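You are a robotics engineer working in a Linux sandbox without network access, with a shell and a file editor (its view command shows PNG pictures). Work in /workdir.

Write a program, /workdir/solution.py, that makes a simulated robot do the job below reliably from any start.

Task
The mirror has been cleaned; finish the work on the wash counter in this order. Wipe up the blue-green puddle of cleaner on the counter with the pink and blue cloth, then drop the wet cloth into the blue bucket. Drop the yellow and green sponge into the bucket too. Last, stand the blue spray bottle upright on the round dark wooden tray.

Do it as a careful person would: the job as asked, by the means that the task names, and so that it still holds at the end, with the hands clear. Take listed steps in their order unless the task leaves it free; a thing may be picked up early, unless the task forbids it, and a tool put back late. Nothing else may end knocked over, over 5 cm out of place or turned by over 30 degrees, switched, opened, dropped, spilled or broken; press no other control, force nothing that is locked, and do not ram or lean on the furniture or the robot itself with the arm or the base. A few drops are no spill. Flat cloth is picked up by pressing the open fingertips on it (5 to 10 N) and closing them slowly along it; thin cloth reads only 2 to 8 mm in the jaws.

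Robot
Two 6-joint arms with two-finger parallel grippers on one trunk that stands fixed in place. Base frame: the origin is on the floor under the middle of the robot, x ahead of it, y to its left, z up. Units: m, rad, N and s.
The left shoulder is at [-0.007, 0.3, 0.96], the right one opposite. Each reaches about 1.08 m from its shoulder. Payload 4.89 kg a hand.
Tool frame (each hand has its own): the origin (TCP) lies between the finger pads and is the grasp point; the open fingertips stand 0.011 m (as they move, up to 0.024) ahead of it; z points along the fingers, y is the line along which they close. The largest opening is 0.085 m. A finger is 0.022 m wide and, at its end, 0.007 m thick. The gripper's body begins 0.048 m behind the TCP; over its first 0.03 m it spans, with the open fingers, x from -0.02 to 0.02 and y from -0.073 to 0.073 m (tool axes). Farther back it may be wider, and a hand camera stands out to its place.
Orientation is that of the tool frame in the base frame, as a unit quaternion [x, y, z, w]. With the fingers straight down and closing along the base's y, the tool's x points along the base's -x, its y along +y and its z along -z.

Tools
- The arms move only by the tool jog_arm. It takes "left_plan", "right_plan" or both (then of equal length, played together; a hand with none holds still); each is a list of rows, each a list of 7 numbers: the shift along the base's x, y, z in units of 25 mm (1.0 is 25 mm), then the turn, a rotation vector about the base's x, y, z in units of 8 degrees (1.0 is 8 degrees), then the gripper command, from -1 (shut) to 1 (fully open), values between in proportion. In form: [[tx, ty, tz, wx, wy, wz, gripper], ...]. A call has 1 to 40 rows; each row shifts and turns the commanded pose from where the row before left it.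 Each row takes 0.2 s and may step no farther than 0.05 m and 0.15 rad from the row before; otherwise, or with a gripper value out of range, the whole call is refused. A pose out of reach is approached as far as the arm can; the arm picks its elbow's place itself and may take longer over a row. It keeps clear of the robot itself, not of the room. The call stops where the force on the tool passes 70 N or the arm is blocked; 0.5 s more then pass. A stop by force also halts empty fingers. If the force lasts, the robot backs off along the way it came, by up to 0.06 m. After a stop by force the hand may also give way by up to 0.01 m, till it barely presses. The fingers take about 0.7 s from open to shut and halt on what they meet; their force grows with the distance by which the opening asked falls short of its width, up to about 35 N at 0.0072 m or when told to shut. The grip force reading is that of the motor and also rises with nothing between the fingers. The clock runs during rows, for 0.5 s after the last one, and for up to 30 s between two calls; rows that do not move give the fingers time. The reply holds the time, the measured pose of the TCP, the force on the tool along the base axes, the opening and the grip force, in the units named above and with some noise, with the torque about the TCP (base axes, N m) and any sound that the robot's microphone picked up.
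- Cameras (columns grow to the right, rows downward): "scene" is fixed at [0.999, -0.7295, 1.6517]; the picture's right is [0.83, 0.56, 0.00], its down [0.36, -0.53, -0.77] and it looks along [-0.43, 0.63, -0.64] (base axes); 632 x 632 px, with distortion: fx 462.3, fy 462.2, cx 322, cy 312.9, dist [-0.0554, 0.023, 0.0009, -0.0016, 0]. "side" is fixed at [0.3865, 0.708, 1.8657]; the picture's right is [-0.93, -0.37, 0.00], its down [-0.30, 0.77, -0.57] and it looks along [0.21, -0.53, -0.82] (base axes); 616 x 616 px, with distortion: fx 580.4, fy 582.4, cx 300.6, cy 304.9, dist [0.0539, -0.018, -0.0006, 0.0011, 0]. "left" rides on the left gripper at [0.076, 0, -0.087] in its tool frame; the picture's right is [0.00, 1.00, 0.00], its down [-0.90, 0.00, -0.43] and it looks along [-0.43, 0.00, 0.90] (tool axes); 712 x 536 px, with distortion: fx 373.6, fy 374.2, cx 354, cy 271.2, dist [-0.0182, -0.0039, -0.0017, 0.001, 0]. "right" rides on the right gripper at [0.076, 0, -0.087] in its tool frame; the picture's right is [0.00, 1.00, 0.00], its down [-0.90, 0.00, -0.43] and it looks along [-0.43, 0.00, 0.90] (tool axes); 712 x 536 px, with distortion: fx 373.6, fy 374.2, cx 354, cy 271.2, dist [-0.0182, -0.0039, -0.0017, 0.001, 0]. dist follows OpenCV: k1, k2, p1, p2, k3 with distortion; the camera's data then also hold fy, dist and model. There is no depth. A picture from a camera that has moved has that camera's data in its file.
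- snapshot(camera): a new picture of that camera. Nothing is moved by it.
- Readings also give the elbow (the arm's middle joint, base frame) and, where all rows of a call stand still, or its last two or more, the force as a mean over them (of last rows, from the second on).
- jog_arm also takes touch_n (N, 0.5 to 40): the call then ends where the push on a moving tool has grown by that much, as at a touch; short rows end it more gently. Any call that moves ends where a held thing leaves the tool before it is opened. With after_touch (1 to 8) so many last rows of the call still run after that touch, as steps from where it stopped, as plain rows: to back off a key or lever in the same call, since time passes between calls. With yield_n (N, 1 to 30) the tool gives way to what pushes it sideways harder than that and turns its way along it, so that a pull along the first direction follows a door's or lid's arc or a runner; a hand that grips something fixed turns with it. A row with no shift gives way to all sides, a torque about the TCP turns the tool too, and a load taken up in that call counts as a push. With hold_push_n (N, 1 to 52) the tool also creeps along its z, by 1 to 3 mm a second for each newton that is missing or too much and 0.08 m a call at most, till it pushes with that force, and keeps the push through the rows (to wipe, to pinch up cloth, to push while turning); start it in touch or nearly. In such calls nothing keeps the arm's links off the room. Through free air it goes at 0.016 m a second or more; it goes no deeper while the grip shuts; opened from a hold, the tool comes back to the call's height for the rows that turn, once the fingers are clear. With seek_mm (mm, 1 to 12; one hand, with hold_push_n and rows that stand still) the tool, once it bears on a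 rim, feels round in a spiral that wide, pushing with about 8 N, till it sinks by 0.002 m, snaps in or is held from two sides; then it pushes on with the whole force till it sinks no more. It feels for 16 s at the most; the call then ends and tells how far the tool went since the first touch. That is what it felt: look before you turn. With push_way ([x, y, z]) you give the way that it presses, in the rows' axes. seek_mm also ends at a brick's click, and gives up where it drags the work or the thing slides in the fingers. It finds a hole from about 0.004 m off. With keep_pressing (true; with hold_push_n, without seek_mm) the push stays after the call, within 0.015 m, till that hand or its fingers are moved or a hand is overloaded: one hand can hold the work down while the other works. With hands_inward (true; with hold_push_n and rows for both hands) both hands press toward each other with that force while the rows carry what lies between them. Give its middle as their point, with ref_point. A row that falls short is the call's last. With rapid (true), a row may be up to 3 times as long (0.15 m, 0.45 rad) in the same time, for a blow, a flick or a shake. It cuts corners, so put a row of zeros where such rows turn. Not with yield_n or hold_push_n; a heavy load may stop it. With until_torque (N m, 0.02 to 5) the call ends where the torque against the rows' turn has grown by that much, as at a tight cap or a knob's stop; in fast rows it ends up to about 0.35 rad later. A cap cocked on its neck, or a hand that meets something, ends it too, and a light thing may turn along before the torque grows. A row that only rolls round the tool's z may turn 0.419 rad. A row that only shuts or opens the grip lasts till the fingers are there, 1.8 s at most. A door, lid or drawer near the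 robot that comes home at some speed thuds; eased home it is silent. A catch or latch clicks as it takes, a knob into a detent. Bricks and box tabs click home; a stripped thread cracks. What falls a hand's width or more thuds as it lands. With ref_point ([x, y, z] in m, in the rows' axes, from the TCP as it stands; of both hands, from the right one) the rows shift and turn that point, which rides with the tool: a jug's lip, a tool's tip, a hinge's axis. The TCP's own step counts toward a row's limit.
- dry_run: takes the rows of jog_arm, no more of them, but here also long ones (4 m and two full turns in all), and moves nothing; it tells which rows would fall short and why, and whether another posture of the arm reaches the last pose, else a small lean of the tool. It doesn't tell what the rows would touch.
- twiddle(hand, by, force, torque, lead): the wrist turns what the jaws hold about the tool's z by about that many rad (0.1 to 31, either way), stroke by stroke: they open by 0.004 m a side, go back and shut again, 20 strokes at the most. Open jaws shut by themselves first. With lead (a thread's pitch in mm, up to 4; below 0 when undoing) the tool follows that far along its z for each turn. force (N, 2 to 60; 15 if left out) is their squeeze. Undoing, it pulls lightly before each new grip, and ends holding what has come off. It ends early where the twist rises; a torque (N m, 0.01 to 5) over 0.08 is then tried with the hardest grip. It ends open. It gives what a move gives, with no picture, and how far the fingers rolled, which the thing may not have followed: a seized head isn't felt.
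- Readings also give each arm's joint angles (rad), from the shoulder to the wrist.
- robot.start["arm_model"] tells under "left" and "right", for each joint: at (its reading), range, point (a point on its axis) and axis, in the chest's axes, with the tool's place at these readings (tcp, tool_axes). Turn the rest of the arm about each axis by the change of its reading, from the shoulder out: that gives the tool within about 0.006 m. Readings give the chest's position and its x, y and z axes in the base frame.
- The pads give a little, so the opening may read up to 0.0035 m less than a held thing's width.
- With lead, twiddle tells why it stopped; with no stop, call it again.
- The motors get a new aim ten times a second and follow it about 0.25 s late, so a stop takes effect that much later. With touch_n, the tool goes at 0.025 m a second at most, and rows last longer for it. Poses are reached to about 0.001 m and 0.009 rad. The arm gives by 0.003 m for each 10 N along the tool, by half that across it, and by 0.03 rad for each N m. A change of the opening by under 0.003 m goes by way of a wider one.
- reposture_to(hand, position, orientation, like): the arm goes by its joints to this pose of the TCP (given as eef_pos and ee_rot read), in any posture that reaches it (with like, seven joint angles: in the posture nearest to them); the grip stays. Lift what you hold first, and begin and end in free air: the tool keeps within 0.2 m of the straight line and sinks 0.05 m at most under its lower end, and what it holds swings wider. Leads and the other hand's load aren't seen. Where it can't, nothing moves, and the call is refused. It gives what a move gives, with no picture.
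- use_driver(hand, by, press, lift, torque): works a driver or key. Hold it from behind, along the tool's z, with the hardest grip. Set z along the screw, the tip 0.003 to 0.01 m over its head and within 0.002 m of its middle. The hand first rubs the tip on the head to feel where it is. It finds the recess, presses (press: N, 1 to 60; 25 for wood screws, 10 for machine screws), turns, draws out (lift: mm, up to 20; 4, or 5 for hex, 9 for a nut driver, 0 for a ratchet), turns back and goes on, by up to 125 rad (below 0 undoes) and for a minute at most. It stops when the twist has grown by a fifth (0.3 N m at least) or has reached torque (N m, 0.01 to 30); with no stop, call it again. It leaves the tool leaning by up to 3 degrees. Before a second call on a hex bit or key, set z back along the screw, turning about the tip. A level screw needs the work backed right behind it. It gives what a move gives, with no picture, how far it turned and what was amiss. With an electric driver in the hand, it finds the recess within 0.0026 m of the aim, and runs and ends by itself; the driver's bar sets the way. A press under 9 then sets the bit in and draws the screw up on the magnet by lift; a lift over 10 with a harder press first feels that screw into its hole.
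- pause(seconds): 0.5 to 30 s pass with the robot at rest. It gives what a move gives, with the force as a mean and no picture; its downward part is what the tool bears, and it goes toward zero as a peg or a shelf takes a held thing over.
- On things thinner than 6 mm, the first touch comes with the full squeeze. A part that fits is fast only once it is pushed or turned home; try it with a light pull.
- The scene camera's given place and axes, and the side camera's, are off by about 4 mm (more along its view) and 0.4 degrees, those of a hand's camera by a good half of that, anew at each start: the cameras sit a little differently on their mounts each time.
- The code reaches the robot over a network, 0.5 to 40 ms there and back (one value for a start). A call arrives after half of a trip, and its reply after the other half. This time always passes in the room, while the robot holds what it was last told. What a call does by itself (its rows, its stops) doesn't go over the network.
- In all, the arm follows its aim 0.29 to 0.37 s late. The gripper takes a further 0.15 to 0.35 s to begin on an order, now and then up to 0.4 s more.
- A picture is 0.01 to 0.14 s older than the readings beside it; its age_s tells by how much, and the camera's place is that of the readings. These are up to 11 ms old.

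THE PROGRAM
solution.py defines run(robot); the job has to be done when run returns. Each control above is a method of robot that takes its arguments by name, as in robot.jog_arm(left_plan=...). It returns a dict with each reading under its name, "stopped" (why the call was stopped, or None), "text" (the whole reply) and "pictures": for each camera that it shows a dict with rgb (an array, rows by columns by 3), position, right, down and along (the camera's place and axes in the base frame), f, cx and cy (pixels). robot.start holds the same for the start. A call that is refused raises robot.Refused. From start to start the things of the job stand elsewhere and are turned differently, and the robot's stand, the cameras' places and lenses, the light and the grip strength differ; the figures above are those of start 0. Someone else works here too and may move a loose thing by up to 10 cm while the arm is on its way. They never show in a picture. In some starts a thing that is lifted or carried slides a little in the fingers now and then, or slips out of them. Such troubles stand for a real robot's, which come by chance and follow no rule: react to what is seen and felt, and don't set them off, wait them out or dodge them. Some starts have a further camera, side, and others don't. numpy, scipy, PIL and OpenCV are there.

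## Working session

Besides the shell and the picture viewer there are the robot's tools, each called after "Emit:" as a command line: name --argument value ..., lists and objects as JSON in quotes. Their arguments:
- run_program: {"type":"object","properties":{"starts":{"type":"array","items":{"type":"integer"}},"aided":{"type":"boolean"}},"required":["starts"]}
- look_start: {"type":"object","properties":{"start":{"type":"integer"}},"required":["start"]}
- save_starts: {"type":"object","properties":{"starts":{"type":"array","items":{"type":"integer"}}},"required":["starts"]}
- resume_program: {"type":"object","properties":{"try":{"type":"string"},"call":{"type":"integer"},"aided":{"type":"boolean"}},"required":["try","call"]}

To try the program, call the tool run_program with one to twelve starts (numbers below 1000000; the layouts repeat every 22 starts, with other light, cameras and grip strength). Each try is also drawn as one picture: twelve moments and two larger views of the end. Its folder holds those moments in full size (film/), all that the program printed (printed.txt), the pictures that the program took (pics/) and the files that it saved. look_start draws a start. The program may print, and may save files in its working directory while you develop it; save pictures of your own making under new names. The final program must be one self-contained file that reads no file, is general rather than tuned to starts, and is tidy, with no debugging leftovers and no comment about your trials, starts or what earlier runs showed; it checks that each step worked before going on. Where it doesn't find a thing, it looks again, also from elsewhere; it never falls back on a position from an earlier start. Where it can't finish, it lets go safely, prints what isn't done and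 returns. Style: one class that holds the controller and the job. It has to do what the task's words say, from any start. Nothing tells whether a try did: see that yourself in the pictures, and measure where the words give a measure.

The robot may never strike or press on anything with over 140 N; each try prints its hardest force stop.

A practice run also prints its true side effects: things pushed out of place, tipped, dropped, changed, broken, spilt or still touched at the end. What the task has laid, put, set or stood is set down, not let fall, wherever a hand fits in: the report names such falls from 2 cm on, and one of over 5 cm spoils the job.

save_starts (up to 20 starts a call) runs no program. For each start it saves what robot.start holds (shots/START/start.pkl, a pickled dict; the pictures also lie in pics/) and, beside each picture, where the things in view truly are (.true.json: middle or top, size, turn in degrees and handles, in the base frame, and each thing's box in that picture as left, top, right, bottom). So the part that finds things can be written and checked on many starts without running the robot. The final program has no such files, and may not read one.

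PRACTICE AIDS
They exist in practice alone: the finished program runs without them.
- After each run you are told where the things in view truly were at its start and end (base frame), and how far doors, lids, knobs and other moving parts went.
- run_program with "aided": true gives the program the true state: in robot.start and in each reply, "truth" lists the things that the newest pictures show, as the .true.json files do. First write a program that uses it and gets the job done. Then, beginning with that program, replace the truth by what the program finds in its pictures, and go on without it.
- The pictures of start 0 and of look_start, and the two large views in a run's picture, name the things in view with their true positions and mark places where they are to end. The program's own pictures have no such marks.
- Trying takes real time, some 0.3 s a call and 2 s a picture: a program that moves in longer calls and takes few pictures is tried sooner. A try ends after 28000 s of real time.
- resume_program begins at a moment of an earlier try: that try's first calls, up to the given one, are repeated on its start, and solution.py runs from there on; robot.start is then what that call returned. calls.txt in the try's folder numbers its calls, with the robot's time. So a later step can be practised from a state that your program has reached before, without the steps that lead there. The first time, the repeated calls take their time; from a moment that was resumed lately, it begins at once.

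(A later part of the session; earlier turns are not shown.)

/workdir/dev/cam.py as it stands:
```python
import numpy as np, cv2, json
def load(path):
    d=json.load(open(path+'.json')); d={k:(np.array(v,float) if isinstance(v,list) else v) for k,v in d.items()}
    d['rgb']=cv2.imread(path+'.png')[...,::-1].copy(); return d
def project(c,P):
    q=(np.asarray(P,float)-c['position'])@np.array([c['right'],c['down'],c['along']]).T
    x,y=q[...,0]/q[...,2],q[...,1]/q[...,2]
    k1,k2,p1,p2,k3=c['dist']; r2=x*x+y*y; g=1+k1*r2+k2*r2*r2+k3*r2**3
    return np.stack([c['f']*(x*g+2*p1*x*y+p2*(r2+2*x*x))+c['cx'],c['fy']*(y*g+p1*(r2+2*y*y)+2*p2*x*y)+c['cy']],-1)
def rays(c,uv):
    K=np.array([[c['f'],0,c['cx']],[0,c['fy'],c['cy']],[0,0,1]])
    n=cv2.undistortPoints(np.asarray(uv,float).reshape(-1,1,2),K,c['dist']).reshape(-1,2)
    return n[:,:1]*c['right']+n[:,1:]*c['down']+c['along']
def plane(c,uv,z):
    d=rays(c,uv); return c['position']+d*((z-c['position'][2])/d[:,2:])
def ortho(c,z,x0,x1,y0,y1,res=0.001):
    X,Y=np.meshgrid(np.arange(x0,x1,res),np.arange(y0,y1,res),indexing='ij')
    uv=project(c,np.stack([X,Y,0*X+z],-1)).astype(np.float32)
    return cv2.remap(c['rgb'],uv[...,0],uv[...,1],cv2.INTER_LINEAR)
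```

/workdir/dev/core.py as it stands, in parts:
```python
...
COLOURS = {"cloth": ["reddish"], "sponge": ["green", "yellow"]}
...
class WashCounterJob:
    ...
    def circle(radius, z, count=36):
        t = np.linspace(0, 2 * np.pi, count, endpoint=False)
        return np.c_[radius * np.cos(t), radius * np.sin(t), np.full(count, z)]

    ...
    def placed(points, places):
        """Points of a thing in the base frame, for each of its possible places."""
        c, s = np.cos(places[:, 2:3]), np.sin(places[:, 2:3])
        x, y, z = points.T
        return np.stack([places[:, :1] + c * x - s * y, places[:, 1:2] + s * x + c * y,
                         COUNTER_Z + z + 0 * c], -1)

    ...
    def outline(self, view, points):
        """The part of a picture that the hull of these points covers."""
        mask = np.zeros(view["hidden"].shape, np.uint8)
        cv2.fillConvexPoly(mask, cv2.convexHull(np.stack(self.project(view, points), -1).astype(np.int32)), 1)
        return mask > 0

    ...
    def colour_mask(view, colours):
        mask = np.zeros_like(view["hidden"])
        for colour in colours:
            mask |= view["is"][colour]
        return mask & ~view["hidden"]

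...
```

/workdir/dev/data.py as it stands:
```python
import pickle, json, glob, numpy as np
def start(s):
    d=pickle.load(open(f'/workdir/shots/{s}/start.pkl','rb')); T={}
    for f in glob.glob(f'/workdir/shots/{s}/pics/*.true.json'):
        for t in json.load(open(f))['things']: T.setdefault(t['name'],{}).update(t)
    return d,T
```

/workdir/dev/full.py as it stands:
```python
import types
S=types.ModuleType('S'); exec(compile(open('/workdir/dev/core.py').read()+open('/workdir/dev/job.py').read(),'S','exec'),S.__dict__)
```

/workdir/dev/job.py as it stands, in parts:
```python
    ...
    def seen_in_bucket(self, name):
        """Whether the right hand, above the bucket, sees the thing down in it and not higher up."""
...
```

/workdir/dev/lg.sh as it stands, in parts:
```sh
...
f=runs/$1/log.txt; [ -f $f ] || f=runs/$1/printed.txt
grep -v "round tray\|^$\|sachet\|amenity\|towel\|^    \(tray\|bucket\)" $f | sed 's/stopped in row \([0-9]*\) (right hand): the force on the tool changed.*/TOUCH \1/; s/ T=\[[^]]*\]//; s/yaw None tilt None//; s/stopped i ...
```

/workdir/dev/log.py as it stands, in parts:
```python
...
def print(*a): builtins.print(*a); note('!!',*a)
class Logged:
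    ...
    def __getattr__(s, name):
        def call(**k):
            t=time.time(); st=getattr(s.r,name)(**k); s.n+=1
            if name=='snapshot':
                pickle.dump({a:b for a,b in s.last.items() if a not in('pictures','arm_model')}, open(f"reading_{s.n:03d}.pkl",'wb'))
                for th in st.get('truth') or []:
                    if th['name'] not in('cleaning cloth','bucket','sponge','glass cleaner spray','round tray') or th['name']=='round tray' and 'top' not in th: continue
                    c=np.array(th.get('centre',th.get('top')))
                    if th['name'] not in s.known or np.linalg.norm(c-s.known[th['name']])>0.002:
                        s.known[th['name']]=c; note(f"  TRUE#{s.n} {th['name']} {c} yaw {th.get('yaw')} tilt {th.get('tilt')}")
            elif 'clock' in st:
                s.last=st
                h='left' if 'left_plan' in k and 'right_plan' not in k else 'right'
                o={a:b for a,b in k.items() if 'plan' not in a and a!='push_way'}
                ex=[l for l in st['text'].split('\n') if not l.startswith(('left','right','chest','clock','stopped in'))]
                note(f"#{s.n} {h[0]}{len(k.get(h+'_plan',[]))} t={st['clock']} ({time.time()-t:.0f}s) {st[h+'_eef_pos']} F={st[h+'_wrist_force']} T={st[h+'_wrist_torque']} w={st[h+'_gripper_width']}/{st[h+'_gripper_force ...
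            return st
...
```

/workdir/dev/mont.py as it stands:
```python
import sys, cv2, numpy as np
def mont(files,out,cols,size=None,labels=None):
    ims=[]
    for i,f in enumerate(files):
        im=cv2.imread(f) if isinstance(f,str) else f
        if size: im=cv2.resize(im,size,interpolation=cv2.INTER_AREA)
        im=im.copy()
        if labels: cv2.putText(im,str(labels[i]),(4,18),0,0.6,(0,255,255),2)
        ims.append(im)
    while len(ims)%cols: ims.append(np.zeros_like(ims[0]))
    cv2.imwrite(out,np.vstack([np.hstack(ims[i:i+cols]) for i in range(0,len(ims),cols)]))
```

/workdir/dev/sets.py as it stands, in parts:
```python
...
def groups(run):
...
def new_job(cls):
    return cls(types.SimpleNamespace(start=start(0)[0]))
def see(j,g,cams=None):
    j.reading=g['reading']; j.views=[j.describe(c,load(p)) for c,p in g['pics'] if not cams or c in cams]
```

View /workdir/view/b.png

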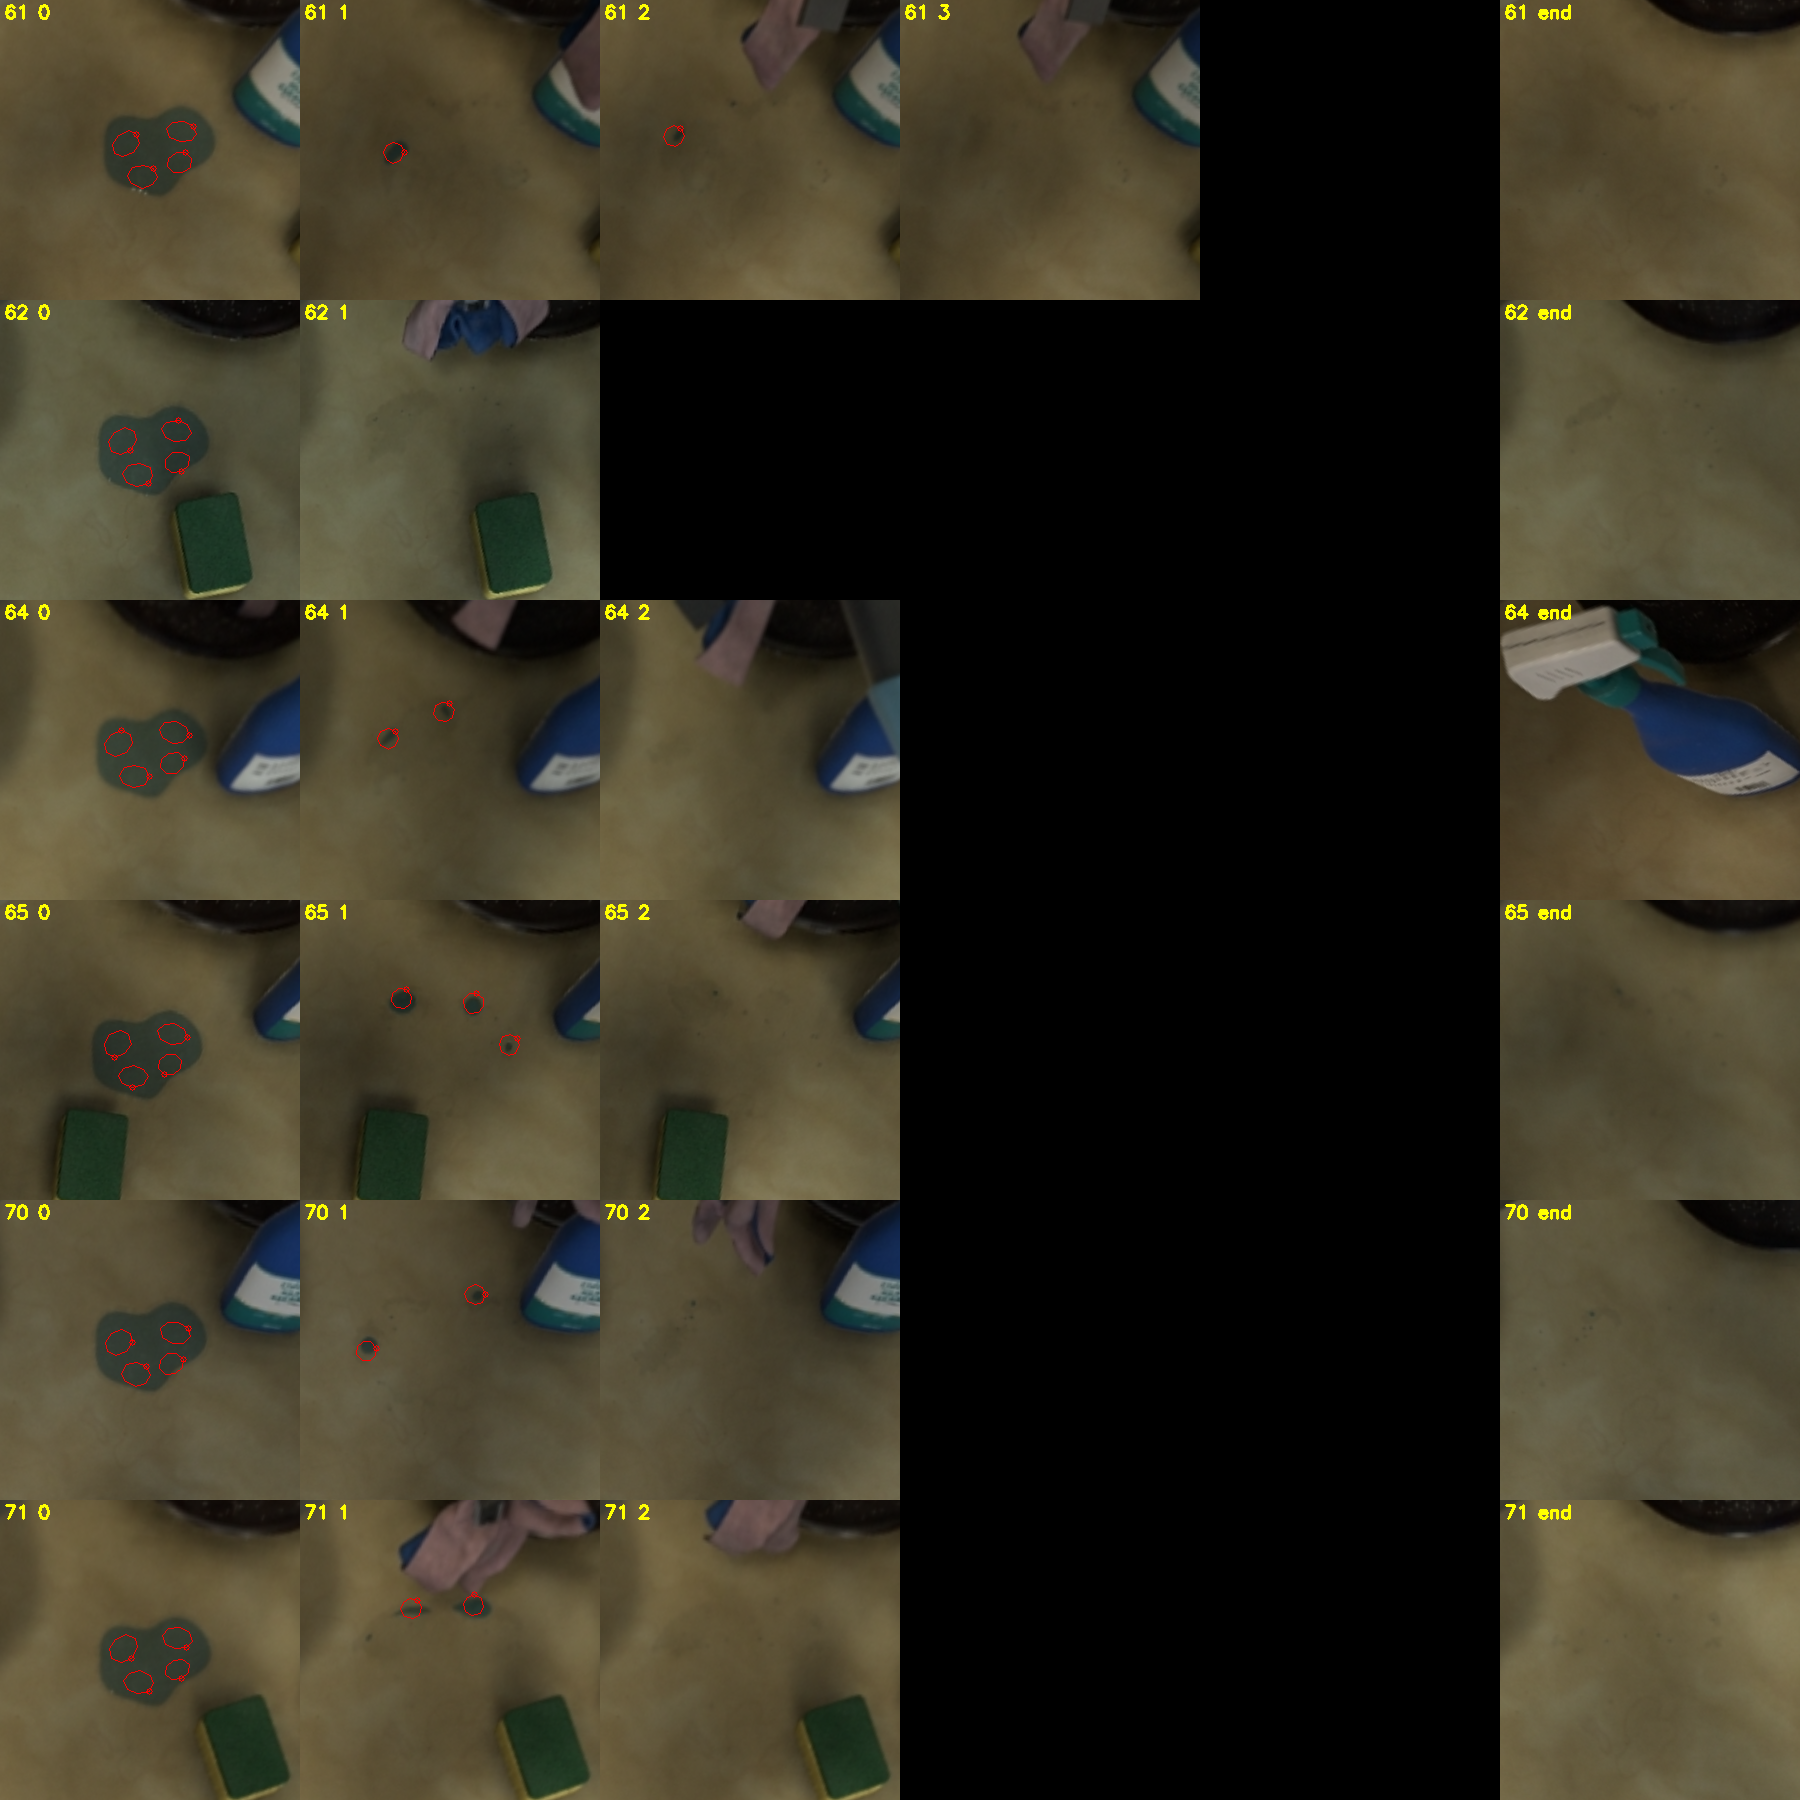

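View /workdir/view/a.png

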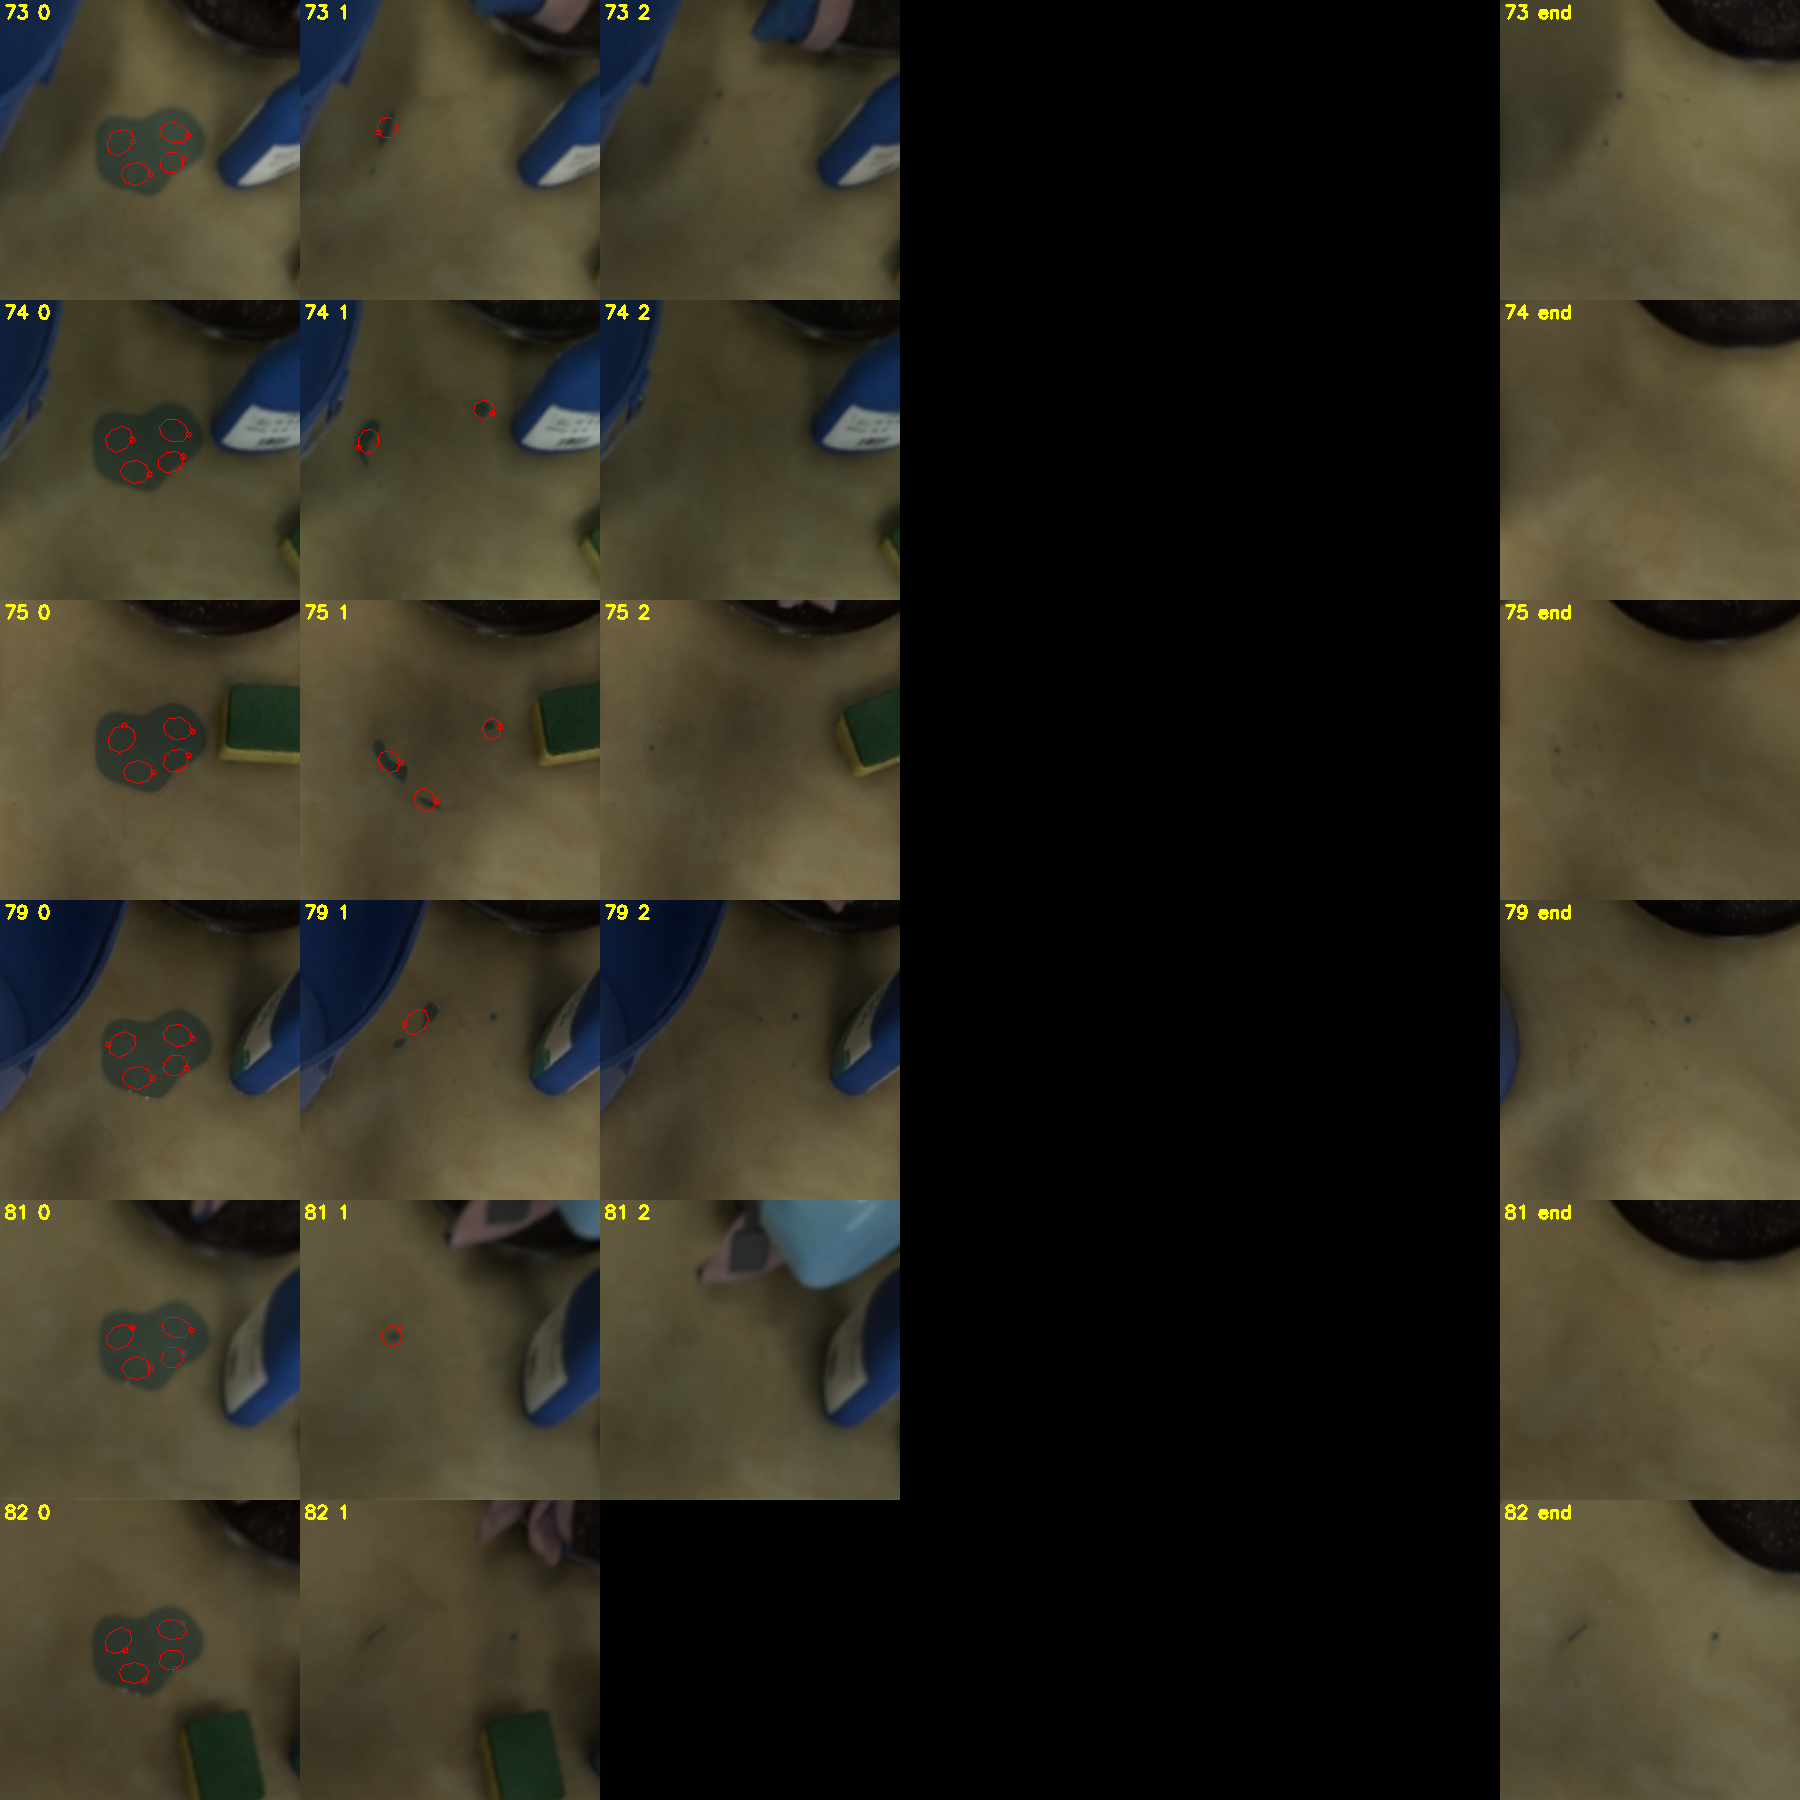

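```bash
cd /workdir; cat > dev/t_bin.py <<'E'
from sets import *
from full import S
from mont import mont
import cv2
ims=[];labs=[]
for run in sys.argv[1:]:
    j=new_job(S.WashCounterJob); G=groups(run); L=open('/workdir/runs/'+run+'/log.txt').read().split('\n'); n=0; ev=[]
    for l in L:
        m=re.match(r'#(\d+)',l)
        if m: n=int(m.group(1))
        if 'in bucket' in l: ev.append((n+1,l.split()[2]))
    for n,name in ev[:2]:
        g=next(g for g in G if g['n']>=n); see(j,g); j.place['bucket']=np.r_[g['truth']['bucket'][:2],0]; j.look=lambda *a:None
        r=j.seen_in_bucket(name); v=j.views[0]; im=np.clip(v['rgb'][...,::-1]*1.6,0,255).astype(np.uint8).copy()
        m=j.colour_mask(v,S.COLOURS[name]); cv2.drawContours(im,cv2.findContours(m.astype(np.uint8),cv2.RETR_LIST,cv2.CHAIN_APPROX_NONE)[0],-1,(0,0,255),1)
        cv2.drawContours(im,cv2.findContours(v['hidden'].astype(np.uint8),cv2.RETR_LIST,cv2.CHAIN_APPROX_NONE)[0],-1,(0,255,255),1)
        place=j.place['bucket'][None]
        bottom = j.outline(v, j.placed(np.vstack([j.circle(0.1, 0), j.circle(0.115, 0.11)]), place)[0])
        cv2.drawContours(im,cv2.findContours(bottom.astype(np.uint8),cv2.RETR_LIST,cv2.CHAIN_APPROX_NONE)[0],-1,(0,255,0),1)
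        ims.append(im); labs.append(f"{run[9:]} {name} {r} {(m&bottom).sum()} {(m&~bottom).sum()}"); print(labs[-1],end=' | ')
mont(ims,'/workdir/view/a.png',6,size=(320,241),labels=labs)
E
cd dev; python3 t_bin.py $(ls ../runs | grep "^011\|^009" | head -21)
```

```text
47 cloth True 4150 219 | 47 sponge True 3857 9723 | 48 cloth True 5260 21 | 48 sponge True 2605 1674 | 50 cloth True 5439 74 | 50 sponge True 1399 1790 | 52 cloth True 4258 15122 | 52 sponge True 2966 1556 | 54 cloth True 6262 5214 | 54 sponge True 2592 128 | 55 cloth True 6435 2198 | 55 sponge True 5240 1268 | 56 cloth True 4445 52 | 56 sponge True 5247 1676 | 58 cloth True 4894 572 | 58 sponge True 4460 67 | 61 cloth True 3595 87 | 61 sponge True 247 1839 | 62 cloth True 4530 43 | 62 sponge True 1743 1521 | 64 cloth True 4670 3320 | 64 sponge False 18 439 | 65 cloth True 6724 25 | 65 sponge True 3787 517 | 70 cloth True 6035 57 | 70 sponge True 2743 1716 | 71 cloth True 5284 4138 | 71 sponge True 2545 309 | 73 cloth True 5691 3739 | 73 sponge True 4951 67 | 74 cloth True 6592 9139 | 74 sponge True 5122 2 | 75 cloth True 5266 1305 | 75 sponge True 1371 215 | 79 cloth True 6091 6278 | 79 sponge True 4978 5 | 81 cloth True 4749 108 | 81 sponge True 4271 1486 | 82 cloth True 5993 28 | 82 sponge True 2924 1994 | 
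```

View /workdir/view/a.png

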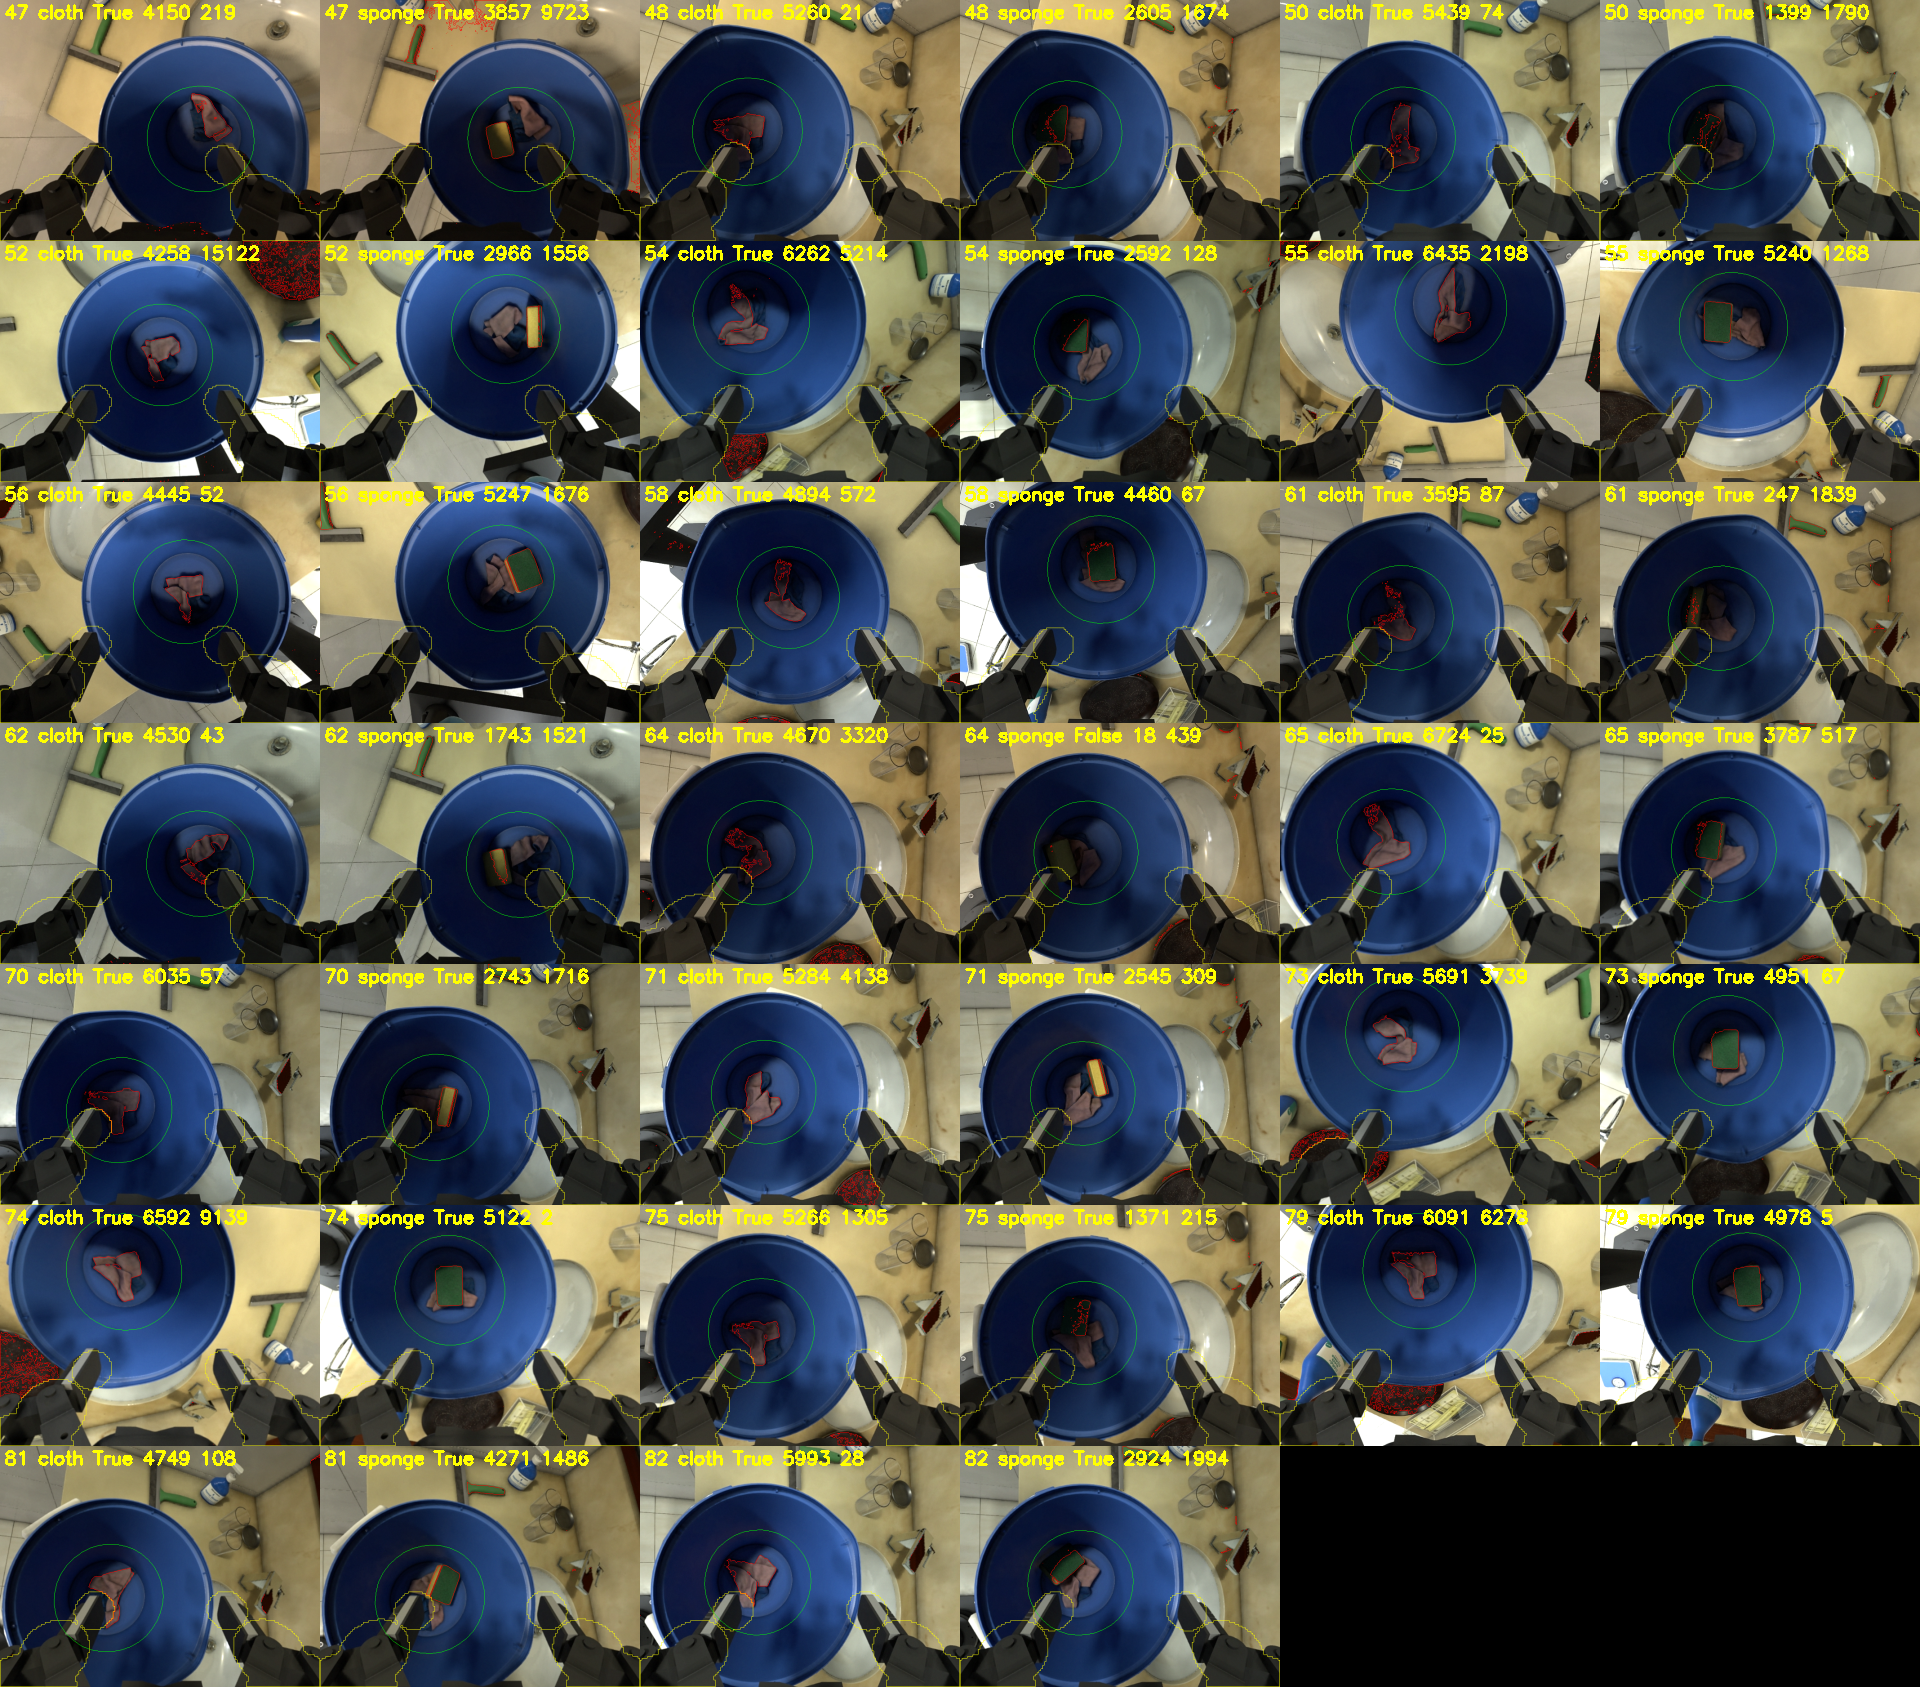

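```bash
cd /workdir; cat > dev/t_bin2.py <<'E'
from sets import *
from full import S
import cv2
out=[]
for run in sys.argv[1:]:
    j=new_job(S.WashCounterJob); G=groups(run); L=open('/workdir/runs/'+run+'/log.txt').read().split('\n'); n=0; ev=[]
    see(j,G[0])
    for l in L:
        m=re.match(r'#(\d+)',l)
        if m: n=int(m.group(1))
        if 'in bucket' in l: ev.append((n+1,l.split()[2]))
    for n,name in ev[:2]:
        g=next(g for g in G if g['n']>=n); see(j,g); place=np.r_[g['truth']['bucket'][:2],0][None]; v=j.views[0]
        bottom = j.outline(v, j.placed(np.vstack([j.circle(0.1, 0), j.circle(0.115, 0.11)]), place)[0])
        rim = j.outline(v, j.placed(j.circle(0.12, 0.265), place)[0])
        light = np.log(cv2.GaussianBlur(v["rgb"].astype(np.float32), (0, 0), 0.8) + 4)
        c=np.dstack([light[..., 0] - light[..., 1], light[..., 2] - light[..., 1], light[..., 1]])-j.counter_colour['right']
        ok=rim&~v['hidden']
        out.append((run[9:],name,c[ok&bottom],c[ok&~bottom],j.counter_colour['right'].copy()))
pickle.dump(out,open('/tmp/bin.pkl','wb'))
E
cd dev; python3 t_bin2.py $(ls ../runs | grep "^011\|^009" | head -21); cat > /tmp/q.py <<'E'
import pickle,numpy as np
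np.set_printoptions(precision=2,suppress=True,linewidth=170)
D=pickle.load(open('/tmp/bin.pkl','rb'))
tests=[lambda r,b,v:(b<0.1)&(r<0.0),lambda r,b,v:(b<0.15)&(r<0.0),lambda r,b,v:(b<0.2)&(r<-0.05),lambda r,b,v:(b+r<0.05),lambda r,b,v:(b+r<0.0)&(b<0.3),lambda r,b,v:(b+r<0.05)&(b<0.3)]
for (s,n,a,u,cc),(s2,n2,a2,u2,_) in zip(D[::2],D[1::2]):
    print(s,cc,' | '.join('%4d %4d %4d'%(t(*a.T).sum(),t(*a2.T).sum(),t(*u2.T).sum()) for t in tests))
E
python3 /tmp/q.py
```

```text
47 [ 0.18 -0.43  4.56]   17 2807  112 |   99 2989  597 |   53 2385  409 |   21 4223  173 |    0 4100   37 |    9 4168  173
48 [ 0.15 -0.41  4.57]    0 2578    0 |    4 2929    0 |   13 3489    0 |    1 5263    0 |    0 4547    0 |    0 4577    0
50 [ 0.07 -0.35  4.63]    0 1382    0 |    0 2059    0 |    6 2855   85 |    0 4615    6 |    0 4266    0 |    0 4306    6
52 [ 0.07 -0.35  4.85]    0 1122    0 |    0 1200    3 |    0  933    6 |   56 3693    3 |    0 3275    0 |    0 3310    3
54 [ 0.04 -0.35  4.64]    0 2590    0 |    0 2768    0 |    0 3001   14 |   80 4532    4 |    0 3900    0 |    0 3968    4
55 [ 0.12 -0.38  4.51]    0 5433    0 |    0 5500    0 |    0 5550    0 |   10 5865    0 |    0 5631    0 |    0 5661    0
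56 [ 0.11 -0.36  4.68]    0 5054    0 |    0 5105    6 |    0 5056   23 |    6 5799    7 |    0 5582    2 |    0 5603    7
58 [ 0.08 -0.32  4.62]    0 4478    0 |    0 4845    0 |    0 5133    0 |   15 5573    0 |    0 5387    0 |    0 5422    0
61 [ 0.12 -0.39  4.49]    0 2321    0 |    1 2444   31 |    5 2309  117 |    0 3069    3 |    0 2791    0 |    0 2852    3
62 [ 0.05 -0.32  4.56]    2 3382   16 |   19 3482  181 |   36 2653  523 |    6 4336  178 |    0 4243   61 |    6 4325  178
64 [ 0.15 -0.4   4.59]    0 3718   11 |    0 3765   57 |    0 3760   75 |    0 3885   16 |    0 3768    0 |    0 3844   16
65 [ 0.07 -0.33  4.73]    0 4179    0 |    0 4405    0 |    0 4588    0 |    0 5277    0 |    0 5045    0 |    0 5096    0
70 [ 0.06 -0.3   4.52]    0 1233    0 |    0 1261    1 |    7  746  401 |    0 3323   18 |    0 3179    0 |    0 3220   18
71 [ 0.09 -0.34  4.77]    0  961    0 |    0 1000    0 |    0  647   35 |    8 3165    1 |    0 2896    0 |    0 2928    1
73 [ 0.06 -0.33  4.79]    0 5003    0 |    0 5105    0 |    0 5210    0 |  100 5560    0 |    0 5323    0 |    0 5336    0
74 [ 0.1  -0.37  4.86]    0 5180    0 |    0 5307    0 |    0 5384    0 |   24 5785    0 |    0 5465    0 |    0 5481    0
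75 [ 0.12 -0.38  4.79]    0  954    0 |    0 1568    1 |    0 2264   73 |   42 4869    0 |    0 4151    0 |    0 4157    0
79 [ 0.09 -0.35  4.85]    0 5017    0 |    0 5111    0 |    0 5177    0 |   29 5478    0 |    0 5276    0 |    0 5298    0
81 [ 0.09 -0.36  4.46]    0 3949    0 |   12 3989    4 |   78 3985  898 |    3 4881    3 |    0 4669    0 |    3 4700    3
82 [ 0.07 -0.33  4.76]    0 3142    0 |    0 3288    0 |    0 3351    0 |    0 4902    0 |    0 3893    0 |    0 3932    0
```

```bash
cd /workdir; for r in runs/009_* runs/011_*; do echo "$r: $(grep "TRUE.*\(spray\|sponge\)" $r/log.txt | sed 's/ *TRUE//; s/glass cleaner spray/B/; s/sponge/S/; s/yaw None tilt None//; s/yaw//; s/tilt/t/; s/  */ /g; s/\[ /[/; s/ \]/]/' | tr '\n' ' ' | cut -c1-560)"; done
```

```text
runs/009_start47: #3 S [0.513 -0.048 0.816]  #3 B [0.631 -0.175 0.935] 122.0 t 0 #26 S [0.515 -0.061 0.816]  #45 S [0.503 -0.057 0.816]  #81 S [0.502 -0.058 0.88]  #83 S [0.625 0.344 1.166]  #91 S [0.606 0.402 0.82]  #106 B [0.883 -0.096 0.981] 161.0 t 0 #114 B [0.884 -0.095 0.94] 161.0 t 0 
runs/009_start48: #3 S [0.616 -0.251 0.816]  #3 B [0.67 -0.125 0.935] -95.0 t 0 #80 S [0.619 -0.276 0.816]  #95 S [0.61 -0.279 0.881]  #97 S [0.593 0.374 1.17]  #105 S [0.561 0.398 0.833]  #139 B [0.666 -0.133 0.935] -97.0 t 0 #153 B [0.878 -0.151 0.983] -112.0 t 0 #161 B [0.877 -0.151 0.94] -112.0 t 0 
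runs/009_start50: #3 S [0.592 -0.173 0.816]  #3 B [0.639 -0.287 0.935] -171.0 t 0 #27 S [0.595 -0.183 0.816]  #41 S [0.591 -0.181 0.816]  #130 S [0.582 -0.181 0.876]  #132 S [0.566 0.381 1.165]  #140 S [0.524 0.407 0.827]  #155 B [0.899 -0.146 0.976] -170.0 t 1 #163 B [0.897 -0.146 0.94] -170.0 t 0 
runs/009_start52: #3 S [0.521 -0.245 0.816]  #3 B [0.647 -0.172 0.935] 93.0 t 0 #66 S [0.52 -0.242 0.879]  #68 S [0.604 0.218 1.164]  #75 S [0.587 0.155 0.837]  #89 B [0.867 -0.159 0.982] 71.0 t 1 #97 B [0.867 -0.158 0.94] 71.0 t 0 
runs/009_start54: #3 S [0.596 -0.143 0.816]  #3 B [0.663 -0.299 0.935] -132.0 t 0 #26 S [0.599 -0.152 0.816]  #63 S [0.59 -0.154 0.816]  #98 S [0.591 -0.152 0.881]  #100 S [0.667 0.224 1.167]  #108 S [0.637 0.263 0.833]  #123 B [0.939 -0.146 0.981] -140.0 t 1 #131 B [0.941 -0.144 0.94] -141.0 t 0 
runs/009_start55: #3 S [0.524 -0.309 0.816]  #3 B [0.67 -0.286 0.935] -54.0 t 0 #76 S [0.523 -0.309 0.879]  #78 S [0.571 0.192 1.165]  #85 S [0.565 0.157 0.837]  #100 B [0.89 -0.146 0.982] -21.0 t 1 #108 B [0.89 -0.146 0.94] -21.0 t 0 
runs/009_start56: #3 S [0.512 -0.142 0.816]  #3 B [0.569 -0.307 0.935] -105.0 t 0 #67 S [0.507 -0.142 0.816]  #92 S [0.505 -0.143 0.881]  #94 S [0.612 0.216 1.168]  #102 S [0.642 0.163 0.834]  #116 B [0.868 -0.168 0.981] -106.0 t 1 #124 B [0.869 -0.168 0.94] -106.0 t 0 
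runs/009_start58: #3 S [0.463 -0.268 0.816]  #3 B [0.564 -0.266 0.935] -98.0 t 0 #82 S [0.45 -0.257 0.878]  #84 S [0.555 0.231 1.164]  #91 S [0.55 0.249 0.841]  #105 B [0.842 -0.194 0.982] -100.0 t 1 #113 B [0.844 -0.192 0.94] -100.0 t 0 
runs/011_start61: #3 S [0.529 -0.292 0.816]  #3 B [0.671 -0.224 0.935] -125.0 t 0 #94 S [0.527 -0.294 0.879]  #96 S [0.565 0.383 1.167]  #103 S [0.504 0.402 0.841]  #118 B [0.885 -0.198 0.982] -127.0 t 0 #126 B [0.885 -0.198 0.94] -127.0 t 0 
runs/011_start62: #3 S [0.519 -0.059 0.816]  #3 B [0.539 -0.23 0.935] 53.0 t 0 #66 S [0.501 -0.059 0.875]  #68 S [0.601 0.358 1.166]  #75 S [0.574 0.415 0.831]  #89 B [0.88 -0.089 0.98] 52.0 t 0 #97 B [0.881 -0.088 0.94] 52.0 t 0 
runs/011_start64: #3 S [0.596 -0.25 0.816]  #3 B [0.615 -0.123 0.935] 103.0 t 0 #86 S [0.589 -0.273 0.874]  #88 S [0.601 0.34 1.164]  #96 S [0.536 0.344 0.844]  
runs/011_start65: #3 S [0.508 -0.036 0.816]  #3 B [0.673 -0.264 0.935] -73.0 t 0 #92 S [0.508 -0.034 0.875]  #94 S [0.608 0.323 1.164]  #102 S [0.576 0.345 0.837]  #117 B [0.889 -0.195 0.982] -116.0 t 0 #125 B [0.887 -0.196 0.94] -116.0 t 0 
runs/011_start70: #3 S [0.616 -0.251 0.816]  #3 B [0.67 -0.125 0.935] -95.0 t 0 #86 S [0.627 -0.262 0.876]  #88 S [0.597 0.374 1.164]  #96 S [0.618 0.375 0.856]  #111 B [0.869 -0.154 0.981] -105.0 t 0 #119 B [0.869 -0.154 0.94] -105.0 t 0 
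runs/011_start71: #3 S [0.574 -0.138 0.816]  #3 B [0.573 -0.292 0.935] -89.0 t 0 #87 S [0.563 -0.138 0.873]  #89 S [0.661 0.298 1.166]  #97 S [0.705 0.335 0.837]  #112 B [0.939 -0.147 0.981] -144.0 t 0 #120 B [0.939 -0.146 0.94] -144.0 t 0 
runs/011_start73: #3 S [0.551 -0.307 0.816]  #3 B [0.672 -0.224 0.935] 114.0 t 0 #83 S [0.549 -0.307 0.873]  #85 S [0.679 0.17 1.159]  #93 S [0.665 0.172 0.844]  #107 B [0.91 -0.236 0.982] 150.0 t 0 #115 B [0.911 -0.236 0.94] 150.0 t 0 
runs/011_start74: #3 S [0.521 -0.245 0.816]  #3 B [0.647 -0.173 0.935] 92.0 t 0 #84 S [0.515 -0.239 0.88]  #86 S [0.613 0.216 1.166]  #93 S [0.604 0.227 0.845]  #107 B [0.866 -0.162 0.981] 75.0 t 1 #115 B [0.868 -0.164 0.94] 74.0 t 0 
runs/011_start75: #3 S [0.644 -0.171 0.816]  #3 B [0.656 -0.296 0.935] 131.0 t 0 #40 S [0.645 -0.186 0.816]  #64 S [0.64 -0.194 0.816]  #93 S [0.626 -0.178 0.871]  #95 S [0.59 0.341 1.166]  #102 S [0.572 0.383 0.836]  #117 B [0.89 -0.119 0.981] 163.0 t 1 #125 B [0.889 -0.117 0.94] 163.0 t 0 
runs/011_start79: #3 S [0.449 -0.273 0.816]  #3 B [0.583 -0.168 0.935] 152.0 t 0 #81 S [0.45 -0.272 0.881]  #83 S [0.585 0.183 1.166]  #90 S [0.59 0.193 0.844]  #104 B [0.842 -0.146 0.981] 152.0 t 0 #112 B [0.841 -0.146 0.94] 152.0 t 0 
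runs/011_start81: #3 S [0.569 -0.314 0.816]  #3 B [0.639 -0.201 0.935] -6.0 t 0 #80 S [0.572 -0.315 0.878]  #82 S [0.652 0.366 1.171]  #90 S [0.689 0.402 0.836]  #105 B [0.9 -0.19 0.981] -6.0 t 1 #113 B [0.903 -0.191 0.94] -6.0 t 0 
runs/011_start82: #3 S [0.55 -0.172 0.816]  #3 B [0.554 -0.299 0.935] -113.0 t 0 #65 S [0.544 -0.164 0.878]  #67 S [0.658 0.314 1.169]  #75 S [0.619 0.364 0.844]  #90 B [0.893 -0.278 0.982] -115.0 t 0 #98 B [0.894 -0.277 0.94] -115.0 t 0 
```

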